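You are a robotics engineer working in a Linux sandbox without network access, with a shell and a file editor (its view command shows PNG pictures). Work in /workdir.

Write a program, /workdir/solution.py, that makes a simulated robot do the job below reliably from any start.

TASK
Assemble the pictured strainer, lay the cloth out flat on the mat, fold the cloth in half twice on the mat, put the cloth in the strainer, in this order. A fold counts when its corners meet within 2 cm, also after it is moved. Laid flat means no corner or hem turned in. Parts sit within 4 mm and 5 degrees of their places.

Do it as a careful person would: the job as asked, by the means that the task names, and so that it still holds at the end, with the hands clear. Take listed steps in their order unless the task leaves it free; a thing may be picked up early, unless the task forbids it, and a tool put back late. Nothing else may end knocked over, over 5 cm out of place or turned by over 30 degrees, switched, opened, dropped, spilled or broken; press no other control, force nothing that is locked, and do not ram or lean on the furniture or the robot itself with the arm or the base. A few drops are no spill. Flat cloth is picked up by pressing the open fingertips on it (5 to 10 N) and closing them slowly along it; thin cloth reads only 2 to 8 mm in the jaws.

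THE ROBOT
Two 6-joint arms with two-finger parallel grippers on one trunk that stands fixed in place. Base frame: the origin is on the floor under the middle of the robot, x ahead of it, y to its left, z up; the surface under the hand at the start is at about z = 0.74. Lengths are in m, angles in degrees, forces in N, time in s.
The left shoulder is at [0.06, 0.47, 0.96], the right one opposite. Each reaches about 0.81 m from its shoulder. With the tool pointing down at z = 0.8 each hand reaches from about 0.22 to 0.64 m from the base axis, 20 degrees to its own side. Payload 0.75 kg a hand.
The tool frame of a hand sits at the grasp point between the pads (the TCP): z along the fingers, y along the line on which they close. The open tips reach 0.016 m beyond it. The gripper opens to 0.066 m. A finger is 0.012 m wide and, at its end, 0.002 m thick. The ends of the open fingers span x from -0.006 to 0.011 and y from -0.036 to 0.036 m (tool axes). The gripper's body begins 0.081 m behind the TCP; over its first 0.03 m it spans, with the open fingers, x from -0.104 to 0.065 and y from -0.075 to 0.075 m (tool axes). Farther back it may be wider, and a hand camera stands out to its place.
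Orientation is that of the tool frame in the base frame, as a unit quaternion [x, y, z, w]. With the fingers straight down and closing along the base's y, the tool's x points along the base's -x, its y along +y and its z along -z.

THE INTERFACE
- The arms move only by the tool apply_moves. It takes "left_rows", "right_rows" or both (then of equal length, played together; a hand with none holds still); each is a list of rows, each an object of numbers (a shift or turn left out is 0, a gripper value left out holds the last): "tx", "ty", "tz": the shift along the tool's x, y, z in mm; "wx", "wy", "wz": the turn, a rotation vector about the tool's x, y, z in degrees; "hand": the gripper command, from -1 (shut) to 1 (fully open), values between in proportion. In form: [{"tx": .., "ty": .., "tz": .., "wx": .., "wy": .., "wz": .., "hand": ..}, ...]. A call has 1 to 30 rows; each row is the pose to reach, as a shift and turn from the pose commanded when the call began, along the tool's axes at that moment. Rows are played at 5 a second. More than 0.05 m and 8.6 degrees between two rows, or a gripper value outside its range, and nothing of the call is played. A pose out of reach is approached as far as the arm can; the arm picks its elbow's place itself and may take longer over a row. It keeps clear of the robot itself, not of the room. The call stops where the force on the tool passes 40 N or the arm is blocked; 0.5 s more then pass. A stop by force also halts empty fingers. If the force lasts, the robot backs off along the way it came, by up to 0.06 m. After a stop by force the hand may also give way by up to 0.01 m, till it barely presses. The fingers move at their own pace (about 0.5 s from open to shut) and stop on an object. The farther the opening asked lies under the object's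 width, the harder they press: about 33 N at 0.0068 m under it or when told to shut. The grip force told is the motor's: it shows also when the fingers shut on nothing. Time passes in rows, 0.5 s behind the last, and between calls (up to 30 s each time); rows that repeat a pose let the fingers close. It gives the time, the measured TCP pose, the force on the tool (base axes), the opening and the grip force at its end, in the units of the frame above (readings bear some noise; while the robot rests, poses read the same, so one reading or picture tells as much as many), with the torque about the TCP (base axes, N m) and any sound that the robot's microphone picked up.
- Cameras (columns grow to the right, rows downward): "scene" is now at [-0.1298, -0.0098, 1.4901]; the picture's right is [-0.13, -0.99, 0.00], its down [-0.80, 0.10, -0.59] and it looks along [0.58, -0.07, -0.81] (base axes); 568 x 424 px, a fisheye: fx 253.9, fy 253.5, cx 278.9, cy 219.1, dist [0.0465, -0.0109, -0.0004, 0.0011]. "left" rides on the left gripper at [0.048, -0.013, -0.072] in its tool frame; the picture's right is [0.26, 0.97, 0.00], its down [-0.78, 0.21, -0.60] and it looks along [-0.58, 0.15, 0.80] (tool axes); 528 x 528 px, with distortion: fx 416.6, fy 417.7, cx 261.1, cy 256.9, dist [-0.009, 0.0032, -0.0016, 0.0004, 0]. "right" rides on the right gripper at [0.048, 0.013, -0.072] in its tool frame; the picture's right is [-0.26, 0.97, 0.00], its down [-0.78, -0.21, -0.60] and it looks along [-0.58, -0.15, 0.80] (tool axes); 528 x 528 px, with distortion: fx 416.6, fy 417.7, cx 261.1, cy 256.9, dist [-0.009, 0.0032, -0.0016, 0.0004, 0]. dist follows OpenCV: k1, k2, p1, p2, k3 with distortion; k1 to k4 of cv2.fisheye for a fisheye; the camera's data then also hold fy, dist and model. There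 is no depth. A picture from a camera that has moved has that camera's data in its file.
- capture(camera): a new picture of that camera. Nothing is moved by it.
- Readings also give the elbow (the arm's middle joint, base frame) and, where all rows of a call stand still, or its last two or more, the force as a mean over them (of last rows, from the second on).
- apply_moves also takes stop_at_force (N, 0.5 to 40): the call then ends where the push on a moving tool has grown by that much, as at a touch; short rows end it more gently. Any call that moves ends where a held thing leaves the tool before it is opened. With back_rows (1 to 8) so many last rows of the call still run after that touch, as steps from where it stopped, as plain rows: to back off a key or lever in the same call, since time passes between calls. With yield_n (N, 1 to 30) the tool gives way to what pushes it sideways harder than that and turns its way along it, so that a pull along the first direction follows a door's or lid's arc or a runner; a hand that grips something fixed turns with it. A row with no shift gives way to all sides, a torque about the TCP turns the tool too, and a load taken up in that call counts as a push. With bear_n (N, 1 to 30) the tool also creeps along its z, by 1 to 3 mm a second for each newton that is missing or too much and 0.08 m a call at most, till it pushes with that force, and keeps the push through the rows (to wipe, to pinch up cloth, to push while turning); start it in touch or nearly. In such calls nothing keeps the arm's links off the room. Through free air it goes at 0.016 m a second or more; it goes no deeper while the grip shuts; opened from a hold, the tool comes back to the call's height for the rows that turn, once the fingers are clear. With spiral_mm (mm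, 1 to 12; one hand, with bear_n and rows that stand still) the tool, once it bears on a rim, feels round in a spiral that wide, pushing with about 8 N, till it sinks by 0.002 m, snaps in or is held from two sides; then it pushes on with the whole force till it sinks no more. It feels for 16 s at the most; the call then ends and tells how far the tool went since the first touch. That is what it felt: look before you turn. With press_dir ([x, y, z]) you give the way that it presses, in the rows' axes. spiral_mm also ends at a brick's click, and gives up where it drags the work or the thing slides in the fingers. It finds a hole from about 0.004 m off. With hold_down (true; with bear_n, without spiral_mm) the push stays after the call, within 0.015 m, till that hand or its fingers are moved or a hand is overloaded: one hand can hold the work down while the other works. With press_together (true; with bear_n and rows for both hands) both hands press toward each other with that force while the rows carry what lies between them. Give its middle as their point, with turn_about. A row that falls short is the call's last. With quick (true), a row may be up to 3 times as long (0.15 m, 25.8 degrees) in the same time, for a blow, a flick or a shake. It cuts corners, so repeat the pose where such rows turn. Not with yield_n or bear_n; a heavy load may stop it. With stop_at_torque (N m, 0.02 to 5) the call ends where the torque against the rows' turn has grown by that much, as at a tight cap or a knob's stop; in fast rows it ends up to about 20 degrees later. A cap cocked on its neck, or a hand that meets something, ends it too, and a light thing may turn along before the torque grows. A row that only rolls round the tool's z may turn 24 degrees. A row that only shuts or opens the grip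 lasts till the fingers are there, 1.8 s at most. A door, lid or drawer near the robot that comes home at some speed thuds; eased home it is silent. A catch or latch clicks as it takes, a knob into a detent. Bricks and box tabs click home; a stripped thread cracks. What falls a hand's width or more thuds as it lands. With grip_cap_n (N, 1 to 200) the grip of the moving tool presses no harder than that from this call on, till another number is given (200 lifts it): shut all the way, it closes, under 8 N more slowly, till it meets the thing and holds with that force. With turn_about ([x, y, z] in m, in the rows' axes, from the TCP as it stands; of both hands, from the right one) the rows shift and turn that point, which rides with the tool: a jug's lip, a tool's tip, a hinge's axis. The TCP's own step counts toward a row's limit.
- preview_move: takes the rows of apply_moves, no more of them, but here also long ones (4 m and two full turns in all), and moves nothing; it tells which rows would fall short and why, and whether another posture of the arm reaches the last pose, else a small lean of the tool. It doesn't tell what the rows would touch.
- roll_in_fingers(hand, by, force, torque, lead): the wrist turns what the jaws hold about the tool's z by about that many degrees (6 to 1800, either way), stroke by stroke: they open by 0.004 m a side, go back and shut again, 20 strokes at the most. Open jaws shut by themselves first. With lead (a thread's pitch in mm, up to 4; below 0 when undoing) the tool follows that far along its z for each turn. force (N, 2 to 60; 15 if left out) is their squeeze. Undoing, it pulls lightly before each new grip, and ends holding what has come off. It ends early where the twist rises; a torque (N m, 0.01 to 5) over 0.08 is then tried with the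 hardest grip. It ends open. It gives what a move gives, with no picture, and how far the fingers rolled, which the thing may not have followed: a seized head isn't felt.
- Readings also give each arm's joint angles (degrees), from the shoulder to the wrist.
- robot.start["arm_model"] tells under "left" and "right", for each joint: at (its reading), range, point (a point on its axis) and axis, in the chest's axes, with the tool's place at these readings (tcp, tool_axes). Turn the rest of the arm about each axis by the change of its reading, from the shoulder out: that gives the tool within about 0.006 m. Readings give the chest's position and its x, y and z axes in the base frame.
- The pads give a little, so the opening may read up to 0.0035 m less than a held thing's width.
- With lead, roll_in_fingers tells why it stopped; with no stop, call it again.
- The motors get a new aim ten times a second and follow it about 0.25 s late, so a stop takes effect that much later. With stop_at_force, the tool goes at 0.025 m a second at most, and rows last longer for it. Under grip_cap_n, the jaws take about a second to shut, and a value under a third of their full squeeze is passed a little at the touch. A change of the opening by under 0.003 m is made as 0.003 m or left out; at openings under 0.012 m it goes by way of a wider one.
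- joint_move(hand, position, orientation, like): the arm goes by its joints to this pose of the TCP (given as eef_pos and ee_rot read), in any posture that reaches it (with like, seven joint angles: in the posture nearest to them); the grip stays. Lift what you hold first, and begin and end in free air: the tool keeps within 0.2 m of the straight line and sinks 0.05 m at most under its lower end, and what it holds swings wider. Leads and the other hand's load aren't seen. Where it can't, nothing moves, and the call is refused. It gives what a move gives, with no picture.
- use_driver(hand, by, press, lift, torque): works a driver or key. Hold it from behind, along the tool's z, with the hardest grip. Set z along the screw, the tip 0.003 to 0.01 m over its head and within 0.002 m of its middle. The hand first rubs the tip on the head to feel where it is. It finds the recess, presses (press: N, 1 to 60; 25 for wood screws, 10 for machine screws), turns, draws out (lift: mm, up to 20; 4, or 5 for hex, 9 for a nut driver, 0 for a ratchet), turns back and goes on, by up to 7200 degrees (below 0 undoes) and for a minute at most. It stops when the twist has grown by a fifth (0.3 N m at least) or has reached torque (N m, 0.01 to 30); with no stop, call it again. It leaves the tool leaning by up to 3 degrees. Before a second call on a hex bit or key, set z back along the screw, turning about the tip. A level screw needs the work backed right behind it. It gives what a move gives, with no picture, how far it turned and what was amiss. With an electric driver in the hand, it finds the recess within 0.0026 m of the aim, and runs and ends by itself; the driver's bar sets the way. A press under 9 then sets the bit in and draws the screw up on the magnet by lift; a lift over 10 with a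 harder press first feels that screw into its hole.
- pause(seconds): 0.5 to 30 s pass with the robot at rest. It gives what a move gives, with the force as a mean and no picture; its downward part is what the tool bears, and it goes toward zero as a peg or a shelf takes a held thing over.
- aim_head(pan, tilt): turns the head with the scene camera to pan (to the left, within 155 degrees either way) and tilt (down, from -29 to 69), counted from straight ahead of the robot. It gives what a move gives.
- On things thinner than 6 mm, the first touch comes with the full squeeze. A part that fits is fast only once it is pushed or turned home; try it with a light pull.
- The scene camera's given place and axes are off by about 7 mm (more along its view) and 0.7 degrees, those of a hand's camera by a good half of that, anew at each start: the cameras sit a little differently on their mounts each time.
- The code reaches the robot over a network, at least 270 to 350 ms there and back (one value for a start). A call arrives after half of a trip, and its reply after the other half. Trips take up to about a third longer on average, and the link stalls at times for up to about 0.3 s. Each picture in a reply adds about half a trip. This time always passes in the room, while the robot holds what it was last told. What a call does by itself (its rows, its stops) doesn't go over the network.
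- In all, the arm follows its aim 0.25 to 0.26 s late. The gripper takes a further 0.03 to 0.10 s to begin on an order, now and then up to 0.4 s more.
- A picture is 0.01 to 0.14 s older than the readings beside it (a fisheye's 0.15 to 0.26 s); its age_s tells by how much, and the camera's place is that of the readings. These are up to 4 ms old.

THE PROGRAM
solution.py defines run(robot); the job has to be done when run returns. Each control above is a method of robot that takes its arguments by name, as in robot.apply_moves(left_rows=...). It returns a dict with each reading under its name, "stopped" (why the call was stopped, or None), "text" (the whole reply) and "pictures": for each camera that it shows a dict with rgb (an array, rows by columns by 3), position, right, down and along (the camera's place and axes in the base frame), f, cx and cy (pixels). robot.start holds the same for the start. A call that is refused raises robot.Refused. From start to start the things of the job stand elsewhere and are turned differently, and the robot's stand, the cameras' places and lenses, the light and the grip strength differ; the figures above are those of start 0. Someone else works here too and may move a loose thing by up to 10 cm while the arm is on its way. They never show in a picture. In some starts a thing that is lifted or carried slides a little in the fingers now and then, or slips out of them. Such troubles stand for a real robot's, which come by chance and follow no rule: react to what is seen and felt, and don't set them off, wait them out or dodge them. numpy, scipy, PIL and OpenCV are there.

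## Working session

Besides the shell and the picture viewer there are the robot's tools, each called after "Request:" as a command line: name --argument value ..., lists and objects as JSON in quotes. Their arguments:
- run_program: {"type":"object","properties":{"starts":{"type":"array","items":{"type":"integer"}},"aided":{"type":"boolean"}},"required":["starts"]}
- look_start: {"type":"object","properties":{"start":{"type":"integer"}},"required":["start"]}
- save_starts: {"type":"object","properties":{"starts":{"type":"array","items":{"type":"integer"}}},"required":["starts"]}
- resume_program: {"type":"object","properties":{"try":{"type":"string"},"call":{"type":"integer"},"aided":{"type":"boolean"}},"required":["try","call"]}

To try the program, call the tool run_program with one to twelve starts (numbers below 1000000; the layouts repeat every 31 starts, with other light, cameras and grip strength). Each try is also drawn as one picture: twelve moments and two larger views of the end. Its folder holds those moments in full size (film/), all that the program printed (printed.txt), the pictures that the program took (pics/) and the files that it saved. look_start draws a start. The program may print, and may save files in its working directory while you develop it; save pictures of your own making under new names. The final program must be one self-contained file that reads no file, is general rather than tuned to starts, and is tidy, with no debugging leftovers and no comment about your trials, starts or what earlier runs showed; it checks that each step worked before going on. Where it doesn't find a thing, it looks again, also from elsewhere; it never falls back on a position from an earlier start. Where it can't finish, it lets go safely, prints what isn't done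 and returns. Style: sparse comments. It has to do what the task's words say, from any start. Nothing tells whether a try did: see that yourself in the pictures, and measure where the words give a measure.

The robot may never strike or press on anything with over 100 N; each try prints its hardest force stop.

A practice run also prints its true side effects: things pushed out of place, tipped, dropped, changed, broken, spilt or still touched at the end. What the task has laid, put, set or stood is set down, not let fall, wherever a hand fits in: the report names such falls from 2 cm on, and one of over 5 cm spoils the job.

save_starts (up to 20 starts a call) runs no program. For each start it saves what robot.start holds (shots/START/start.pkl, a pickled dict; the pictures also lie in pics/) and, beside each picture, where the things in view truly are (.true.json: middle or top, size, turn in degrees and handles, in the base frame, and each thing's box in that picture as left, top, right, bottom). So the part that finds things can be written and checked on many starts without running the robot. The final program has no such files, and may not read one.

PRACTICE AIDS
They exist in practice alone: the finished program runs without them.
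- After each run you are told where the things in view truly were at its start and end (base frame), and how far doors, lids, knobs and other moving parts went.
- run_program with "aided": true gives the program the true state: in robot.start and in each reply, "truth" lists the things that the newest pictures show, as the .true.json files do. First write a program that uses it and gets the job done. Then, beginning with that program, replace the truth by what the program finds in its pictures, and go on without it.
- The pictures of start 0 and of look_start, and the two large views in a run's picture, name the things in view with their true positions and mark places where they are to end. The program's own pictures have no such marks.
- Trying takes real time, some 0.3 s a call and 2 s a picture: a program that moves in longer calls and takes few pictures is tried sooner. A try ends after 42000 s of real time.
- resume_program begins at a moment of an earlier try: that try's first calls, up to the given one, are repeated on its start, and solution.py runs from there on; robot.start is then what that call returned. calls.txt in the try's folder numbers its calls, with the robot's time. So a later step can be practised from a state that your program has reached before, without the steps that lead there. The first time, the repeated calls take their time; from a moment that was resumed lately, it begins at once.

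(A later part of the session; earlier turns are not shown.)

```bash
cd /workdir && ls runs | tail -12 && wc -l src/*.py && for s in 255 256 261 258 260; do echo "== $s"; grep -E "ASSEMBLED|FLAT|AGAIN|FINISHED|FAILED|OVERTIME|TROUBLE|Z close|STOPPED" runs/074_start$s/dbg.txt | cut -c1-220; done
```

```text
073_start252
073_start253
073_start254
073_start262
074_start255
074_start256
074_start257
074_start258
074_start259
074_start260
074_start261
074_start263
   213 src/10_core.py
   143 src/15_shapes.py
   383 src/20_arm.py
   138 src/30_calibration.py
   187 src/40_parts.py
   468 src/50_assembly.py
   188 src/60_cloth_vision.py
   351 src/70_cloth.py
   290 src/75_spread.py
   485 src/78_fold.py
   264 src/85_dbg.py
    41 src/90_main.py
  3151 total
== 255
[189 304s p48] ASSEMBLED
[310 552s p64] FLAT open 1.0 top 0.76 [[579, -128, 4], [568, 148, 16], [297, 143, 6], [304, -133, 5]] sides [277 271 276 275]
[351 637s p70] Z close held [3, -3, 15] free [2, 1, 5] h-f [-274, 18, 5] h [32, 160] z [1, 6, 16, 1] most 277 [65.7, 65.7]
[355 643s p71] Z close held [3, -3, 15] free [2, 1, 5] h-f [-274, 18, 5] h [32, 160] z [1, 6, 16, 1] most 277 [65.7, 65.7]
[496 920s p88] Z close held [-3, -3, -7] free [-2, 1, 1] h-f [8, -5, 6] h [51, -379] z [59, 60, 62, 69] most 14 [66.1, 66.1]
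[496 920s p88] AGAIN 0
[709 1387s p110] FLAT open 0.98 top 0.761 [[578, -123, 6], [570, 150, 15], [300, 151, 2], [306, -125, 1]] sides [273 270 276 272]
[750 1477s p116] Z close held [3, -18, 17] free [-1, 2, 1] h-f [-272, 10, 3] h [30, 157] z [9, 10, 21, 4] most 274 [65.7, 66.1]
[754 1483s p117] Z close held [3, -18, 17] free [-1, 2, 1] h-f [-272, 10, 3] h [30, 157] z [9, 10, 21, 4] most 274 [65.7, 66.1]
[754 1483s p117] AGAIN 0
[1097 2303s p161] OVERTIME
== 256
[225 368s p55] ASSEMBLED
[388 721s p72] FLAT open 0.99 top 0.755 [[307, 145, 5], [309, -127, 1], [581, -124, 1], [577, 152, 11]] sides [272 272 276 270]
[430 815s p78] Z close held [5, 2, 14] free [9, -15, -10] h-f [-273, 19, 1] h [35, 159] z [12, 2, 15, 1] most 281 [65.9, 65.9]
[434 820s p79] Z close held [5, 2, 14] free [9, -15, -10] h-f [-273, 19, 1] h [35, 159] z [12, 2, 15, 1] most 281 [65.9, 65.9]
[575 1104s p98] Z close held [-2, -6, -8] free [-7, 20, -2] h-f [9, -15, 4] h [54, -385] z [61, 59, 60, 68] most 30 [65.9, 65.9]
[575 1104s p98] AGAIN 0
[628 1234s p102] STOPPED stopped in row 8 (right hand): the held thing left the tool; the commanded pose is now the measured one
[818 1631s p119] STOPPED stopped in row 2 (left hand): the held thing left the tool; the commanded pose is now the measured one
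[882 1763s p122] STOPPED stopped in row 4 (right hand): the held thing left the tool; the commanded pose is now the measured one
[1131 2305s p142] OVERTIME
== 261
[58 118s p22] STOPPED stopped in row 3 (right hand): the held thing left the tool; the commanded pose is now the measured one
[109 201s p32] STOPPED stopped in row 6 (right hand): the held thing left the tool; the commanded pose is now the measured one
[192 367s p55] STOPPED stopped in row 1 (right hand): the force on the tool passed its limit at 43 N (the readings are from after the stop); the commanded pose is now the measured one
[214 410s p60] STOPPED stopped in row 3 (right hand): the force on the tool passed its limit at 40 N (the readings are from after the stop); the commanded pose is now the measured one
[234 451s p65] STOPPED stopped in row 1 (right hand): the force on the tool passed its limit at 43 N (the readings are from after the stop); the commanded pose is now the measured one
[256 495s p70] STOPPED stopped in row 1 (right hand): the force on the tool passed its limit at 42 N (the readings are from after the stop); the commanded pose is now the measured one
[428 784s p98] ASSEMBLED
[531 1010s p104] STOPPED stopped in row 5 (left hand): the force on the tool passed its limit at 41 N (the readings are from after the stop); the commanded pose is now the measured one
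[617 1206s p117] FLAT open 0.99 top 0.756 [[576, 124, 1], [572, -150, 11], [301, -159, 1], [302, 118, 1]] sides [273 271 277 274]
[656 1289s p123] Z close held [-14, -11, 1] free [-14, 3, 12] h-f [-259, 81, -6] h [57, 169] z [2, 14, 2, 1] most 283 [66.1, 66.1]
[660 1296s p124] Z close held [-14, -11, 1] free [-14, 3, 12] h-f [-259, 81, -6] h [57, 169] z [2, 14, 2, 1] most 283 [66.1, 66.1]
[660 1296s p124] AGAIN 0
[770 1536s p135] FLAT open 0.98 top 0.756 [[304, -162, 5], [310, 114, 7], [578, 115, 11], [574, -160, 11]] sides [276 268 275 270]
[788 1577s p138] AGAIN 0
[974 1978s p152] FLAT open 0.97 top 0.756 [[581, -155, 10], [313, -158, 7], [307, 113, 6], [578, 117, 10]] sides [268 271 271 272]
[992 2023s p155] AGAIN 0
[1132 2334s p166] OVERTIME
== 258
[197 326s p49] ASSEMBLED
[529 1034s p85] FLAT open 0.99 top 0.757 [[561, 149, 6], [581, -121, 5], [310, -146, 1], [297, 128, 3]] sides [271 272 274 265]
[568 1119s p91] Z close held [-8, 4, 4] free [-9, 14, 8] h-f [-270, 13, -6] h [35, 156] z [14, 22, 14, 10] most 278 [65.9, 65.6]
[572 1125s p92] Z close held [-8, 4, 4] free [-9, 14, 8] h-f [-270, 13, -6] h [35, 156] z [14, 22, 14, 10] most 278 [65.9, 65.6]
[716 1414s p111] Z close held [-12, -5, -1] free [1, -2, 1] h-f [13, -3, 8] h [62, -385] z [61, 62, 69, 70] most 21 [65.9, 65.9]
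[716 1414s p111] AGAIN 0
[878 1764s p128] FLAT open 0.97 top 0.759 [[553, 148, 14], [558, -122, 1], [284, -125, 1], [285, 151, 2]] sides [270 274 276 268]
[920 1849s p134] Z close held [-2, -9, 13] free [-8, 17, 4] h-f [-268, 19, -5] h [39, 159] z [17, 21, 20, 7] most 273 [65.9, 65.9]
[924 1855s p135] Z close held [-2, -9, 13] free [-8, 17, 4] h-f [-268, 19, -5] h [39, 159] z [17, 21, 20, 7] most 273 [65.9, 65.9]
[1070 2129s p154] Z close held [1, 22, -6] free [4, -1, 1] h-f [-2, 12, 1] h [50, -372] z [61, 62, 60, 66] most 24 [65.9, 65.9]
[1070 2129s p154] FINISHED
== 260
[108 188s p29] STOPPED stopped in row 8 (right hand): the held thing left the tool; the commanded pose is now the measured one
[126 226s p35] TROUBLE Traceback (most recent call last):
[140 259s p41] TROUBLE Traceback (most recent call last):
[154 292s p47] TROUBLE Traceback (most recent call last):
[168 325s p53] TROUBLE Traceback (most recent call last):
[182 358s p59] TROUBLE Traceback (most recent call last):
[196 391s p65] TROUBLE Traceback (most recent call last):
[210 426s p71] TROUBLE Traceback (most recent call last):
[224 459s p77] TROUBLE Traceback (most recent call last):
[238 492s p83] TROUBLE Traceback (most recent call last):
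[238 492s p83] FAILED Traceback (most recent call last):
```

```bash
cd /workdir && cat src/90_main.py src/85_dbg.py
```

```text
# ---------------------------------------------------------------- the job

STEPS = ['assemble the strainer', 'lay the cloth flat', 'fold the cloth twice', 'put the cloth in the strainer']


def do_laundry(work, done):
    """A cloth that does not come out neatly is laid flat again; after some tries the limits are eased."""
    work.last_seen = work.find()
    for ease in (0, 0, 0, 0.001, 0.003, 0.02):
        del done[1:]
        ease = max(ease, DBG['ease'])  # DBG
        sight = work.spread(work.last_seen, work.loose)
        dbg_cloth('FLAT', work)  # DBG
        done.append(STEPS[1])
        work.attempt(work.find_strainer)
        sight = work.fold_twice(sight, ease)
        if sight and is_folded(sight, 2, ease):
            done.append(STEPS[2])
            work.attempt(work.find_strainer)
            if work.stow(sight, ease) and work.lies_in_sieve(ease):
                dbg('FINISHED')  # DBG
                return done.append(STEPS[3])
        dbg('AGAIN', ease); DBG.update(limit=DBG['again'])  # DBG
    raise Failed('the cloth did not come out neatly')


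def run(robot):
    rig, done = Rig(robot), []
    try:
        mat = calibrate(rig)
        sieve = assemble(rig, mat)
        done.append(STEPS[0])
        dbg_keep(rig, mat, sieve)  # DBG
        do_laundry(Laundry(rig, mat, sieve), done)
    except rig.troubles as trouble:
        dbg('FAILED', traceback.format_exc())  # DBG
        print(f'Stopped because {trouble}. Not done: {", ".join(STEPS[len(done):])}.')
    with contextlib.suppress(*rig.troubles):
        rig.park()

# ---- debugging (development builds only)
import pickle, time, os, traceback, gc, ctypes
LIBC = ctypes.CDLL(None); LIBC.mallopt(-3, 131072); LIBC.mallopt(-1, 131072); LIBC.mallopt(-8, 1)
DBG = dict(pics_on=True, zed=None, hems=0, limit=2300, again=2300, ease=0, calls=[], notes=[], t=0.0, truth={}, n=0, pics=0, file=None, draw=os.environ.get('DRAW'))
P = {}
VARIANTS = {}
np.set_printoptions(suppress=True, precision=4, linewidth=200)


def dbg(*a):
    if DBG['file'] is None:
        DBG['file'] = open(os.environ.get('DBGLOG', 'dbg.txt'), 'w')
    print(f"[{DBG['n']} {DBG['t']:.0f}s p{DBG['pics']}]", *[np.round(x, 4) if isinstance(x, (float, np.ndarray)) else x for x in a], file=DBG['file'], flush=True)


def note(tag, **k):
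    DBG['notes'].append((tag, DBG['n'], k))


def dbg_view(view):
    view.index = DBG['pics']
    note('view', index=view.index, T=view.T, arm=view.arm.name if view.arm else None, cloth=DBG['truth'].get('cloth'))


def dbg_play(rig, paths, forces, last):
    if rig.stopped:
        dbg('STOPPED', rig.stopped)
    for arm in paths:
        if last:
            note('play', arm=arm.name, goal=arm.goal, q=arm.q, aim=arm.aim, way=arm.way, bias=arm.bias, n=len(paths[arm]), force=(forces or {}).get(arm), T=arm.tool(), G=arm.tool(arm.goal), width=arm.width)


def dbg_fit(pairs, T, seen, agree):
    if DBG['draw']:
        ims = {}
        for (shape, view), e in zip(pairs, seen):
            k = 3 if view.fisheye else 1.5
            if view not in ims:
                ims[view] = cv2.resize(np.ascontiguousarray(view.raw[..., ::-1]), None, fx=k, fy=k, interpolation=cv2.INTER_CUBIC)
            for pts, col in ((shape.outline(view, T)[1], (255, 0, 0)), (e[1], (0, 0, 255))):
                for u in pts:
                    cv2.circle(ims[view], tuple(int(x) for x in np.clip(((u + .5) * k - .5) * 8, -9999, 99999)), 9, col, -1, cv2.LINE_AA, 3)
        DBG['fits'] = DBG.get('fits', 0) + 1
        for view, im in ims.items():
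            cv2.putText(im, f'{agree:.2f}', (5, 40), 0, 0.8, (0, 255, 255), 2)
            cv2.imwrite(f"{DBG['draw']}/fit_{DBG['fits']:03d}_{view.index:03d}.png", im)


def mm(d):
    return np.round(np.asarray(d) * ([1000] * 3 + [57.3] * 3)[:np.shape(d)[-1]], 1)


def dbg_image(name, im):
    if DBG['draw']:
        cv2.imwrite(f"{DBG['draw']}/{name}_{DBG['pics']:03d}.png", im)


def truth(name):
    return DBG['truth'].get(name)


class Recorder:
    def __init__(s, robot):
        s.robot, s.start, s.Refused = robot, robot.start, robot.Refused
        s.keep(robot.start)

    def keep(s, r):
        DBG['t'] = r.get('time_s', DBG['t'])
        names = {t['name'] for t in r.get('truth') or []}
        for n in names:
            DBG['truth'][n] = [t for t in r['truth'] if t['name'] == n]

    def __getattr__(s, name):
        def call(**k):
            try:
                r = getattr(s.robot, name)(**k)
            except s.Refused as e:
                DBG['calls'].append((name, k, str(e))); dbg('REFUSED', name, e)
                raise
            if name == 'capture':
                gc.collect(); LIBC.malloc_trim(0)
            DBG['n'] += 1; DBG["pics"] += len(r.get("pictures", {})); s.keep(r)
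            DBG['calls'].append((name, k, {a: (b if a != 'pictures' else {c: {x: y for x, y in p.items() if x != 'rgb'} for c, p in b.items()}) for a, b in r.items()}))
            if 'sound' in r['text'] or 'heard' in r['text']:
                dbg('SOUND', [l for l in r['text'].split('\n') if 'sound' in l or 'heard' in l])
            return r
        return call


def recorded(fn):
    def run(robot):
        t0 = time.process_time()
        if not robot.start['time_s']:
            P.update(VARIANTS.get(which(robot), {})); dbg('VARIANT', P)
        try:
            fn(Recorder(robot))
        except Overtime:
            dbg('OVERTIME')
        except BaseException:
            dbg(traceback.format_exc())
            raise
        finally:
            dbg('cpu', time.process_time() - t0)
            if not os.environ.get('DBGLOG'):
                pickle.dump((robot.start, DBG['calls'], DBG['notes']), open('log.pkl', 'wb'))
    return run



def last_force(arm):
    return [c for c in DBG['calls'] if not isinstance(c[2], str)][-1][2].get(arm.name + '_ft_force')


def dbg_sight(s):
    note('sight', views=[v.index for v in s.views], centre=s.plan.points[s.plan.shape[0] // 2, s.plan.shape[1] // 2], cloth=DBG['truth'].get('cloth'))
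    if DBG['draw']:
        ims = []
        for v in s.views:
            rgb, seen = s.plan.map(v, v.rgb)
            im = np.ascontiguousarray(np.uint8(np.clip(rgb * seen[..., None], 0, 255))[..., ::-1])
            c = np.round(s.plan.cell(s.outline)).astype(int)
            im[c[:, 0], c[:, 1]] = (255, 0, 0)
            ims.append(im[::-1, ::-1])
        cv2.imwrite(f"{DBG['draw']}/sight_{DBG['pics']:03d}.png", np.hstack(ims))


SIGS = {0: (.275, .09, 1.066), 1: (.363, .208, 1.044), 2: (.418, .251, .985), 3: (.281, .069, 1.068), 4: (.328, .13, .984), 5: (.343, .087, 1.006), 6: (.333, .12, 1.039), 7: (.328, .132, 1.026), 8: (.275, .091, 1.062), 9: (.324, .144, 1.061), 10: (.336, .111, 1.033), 11: (.355, .221, 1.027), 12: (.374, .239, .985), 13: (.322, .146, 1.0), 14: (.321, .15, 1.04), 15: (.261, .126, 1.073)}


def which(robot):
    return min(SIGS, key=lambda s: norm(np.array(SIGS[s]) - robot.start['left_eef_pos']))


def true_corners(mat):
    c = np.array(truth('cloth')[0]['own_corners'])
    return apply(mat, c - truth('mat')[0]['top'])


def show(tag, mat):
    c = true_corners(mat)
    dbg(tag, 'open', truth('cloth')[0]['lies_open'], 'top', truth('cloth')[0]['top_z'], np.round((c - [0, mat[1, 3], MAT_TOP]) * 1000).astype(int).tolist(),
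        'sides', np.round(norm(c - np.roll(c, -1, 0)) * 1000).astype(int))
    return c


def restore(robot):
    import zlib, base64
    states = pickle.loads(zlib.decompress(base64.b64decode(STATES)))
    st = states[min(states, key=lambda k: abs(k - robot.start['time_s']))] if robot.start['time_s'] else states[-1 - which(robot)]
    rig = Rig.__new__(Rig)
    rig.robot, rig.stopped, rig.holding = robot, None, []
    rig.left, rig.right = rig.arms = Arm.__new__(Arm), Arm.__new__(Arm)
    rig.scene_error, rig.scene_balance = st['scene']
    for arm, name in zip(rig.arms, ('left', 'right')):
        arm.lens = (np.array([417., 417.]), np.array([261., 257.]))
        arm.__dict__.update(st['arms'][name])
    rig.rest(0.5)
    for arm in rig.arms:
        arm.goal, arm.lost = arm.q, True
    DBG['truth'] = {**st['truth'], **DBG['truth']}
    dbg('restored', st['start'])
    note('cal', mat=st['mat'], cams={a.name: (a.balance, a.fingers) for a in rig.arms} | {'scene': (rig.scene_balance, None)}, true_mat=np.array(truth('mat')[0]['top']))
    return rig, st['mat'], st['sieve']



def dbg_cloth(tag, work, pairs=None):
    if not truth('cloth'):
        return
    c = true_corners(work.mat)
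    DBG['corners'] = c
    if pairs is None:
        return show(tag, work.mat)
    dbg(tag, 'open', truth('cloth')[0]['lies_open'], 'gaps', [(mm(c[a] - c[b]).round().astype(int).tolist(), int(round((c[a, 2] - MAT_TOP) * 1000))) for a, b in pairs],
        'most', int(1000 * norm(c[:, None] - c[None]).max()), mm(c - [0, work.mat[1, 3], MAT_TOP]).round().astype(int).tolist())


def dbg_ids(work, p, count=1):
    return np.argsort(norm(true_corners(work.mat)[:, :2] - p[:2]))[:count].tolist() if truth('cloth') else [0] * count


def dbg_off(work, p):
    return int(1000 * norm(true_corners(work.mat)[:, :2] - p[:2]).min()) if truth('cloth') else -1


def dbg_widths(work):
    return [round(arm.width * 1000, 1) for arm in work.rig.arms]


class Overtime(Exception):
    pass


def dbg_time():
    if DBG['t'] > DBG['limit'] or os.path.exists('/workdir/STOP'):
        raise Overtime


def dbg_pairs(work, crease, closing):
    """Each corner on one side of the crease with the corner nearest to its mirror image."""
    if not truth('cloth'):
        return []
    c, n = true_corners(work.mat), toward(closing)
    side = (c - crease) @ n
    order = np.argsort(side)
    mirror = c - 2 * side[:, None] * n
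    a, b = order[:2]; p, q = order[2:]
    return [(a, p), (b, q)] if norm(mirror[a] - c[p]) + norm(mirror[b] - c[q]) < norm(mirror[a] - c[q]) + norm(mirror[b] - c[p]) else [(a, q), (b, p)]


def dbg_flat(work):
    c = true_corners(work.mat)
    return truth('cloth')[0]['lies_open'] >= 0.94 and norm(c - np.roll(c, -1, 0)).min() > 0.244 and np.ptp(norm(c - np.roll(c, -1, 0))) < 0.025


def dbg_mark(work, quad):
    if truth('cloth'):
        nl, nr, fr, fl = [dbg_ids(work, p)[0] for p in quad]
        DBG['zed'] = (nl, fl), (nr, fr)
        dbg_cloth('marked', work)


def dbg_layers(tag, work):
    """Held pair, free pair (top minus bottom), held minus free, heights from the bottom layer up."""
    if not truth('cloth') or not DBG['zed']:
        return dbg('Z', tag, dbg_widths(work))
    c = true_corners(work.mat)
    (hb, ht), (fb, ft) = DBG['zed']
    i = lambda v: np.round(np.asarray(v) * 1000).astype(int).tolist()
    held, free = (c[hb] + c[ht]) / 2, (c[fb] + c[ft]) / 2
    dbg('Z', tag, 'held', i(c[ht] - c[hb]), 'free', i(c[ft] - c[fb]), 'h-f', i(held - free), 'h', i(held[:2] - [work.middle[0] - MAT_HALF, work.middle[1]]),
        'z', i(c[[fb, ft, ht, hb], 2] - MAT_TOP), 'most', int(1000 * norm(c[:, None] - c[None]).max()), dbg_widths(work))


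def dbg_trouble(step):
    def run(*a):
        try:
            return step(*a)
        except Overtime:
            raise
        except Exception as e:
            dbg('TROUBLE', repr(e), [f.name for f in traceback.extract_tb(e.__traceback__)][1:])
            raise
    return run


def dbg_lower_tip(arm):
    return round(1000 * (apply(arm.tool(), [[0, y * (arm.width / 2 + 0.002), TIP] for y in (1, -1)])[:, 2].min() - TABLE), 1)


def dbg_keep(rig, mat, sieve):
    dbg('ASSEMBLED')
    if not os.environ.get('DBGLOG'):
        pickle.dump((DBG['t'], dict(start=which(rig.robot), scene=(rig.scene_error, rig.scene_balance), arms={a.name: dict(a.__dict__) for a in rig.arms},
                                    mat=mat, sieve=sieve, truth=DBG['truth'])), open('state.pkl', 'wb'))
    note('cal', mat=mat, cams={a.name: (a.balance, a.fingers) for a in rig.arms} | {'scene': (rig.scene_balance, None)}, true_mat=truth('mat') and np.array(truth('mat')[0]['top']))


def dbg_bite(work, arm):
    """The corners near the fingertips, in the tool's axes from the tips."""
    if truth('cloth'):
        c = apply(inverse(arm.tool()), true_corners(work.mat)) - [0, 0, TIP]
        dbg('bite', arm.name, np.round(c[norm(c) < 0.06] * 1000).astype(int).tolist())
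```

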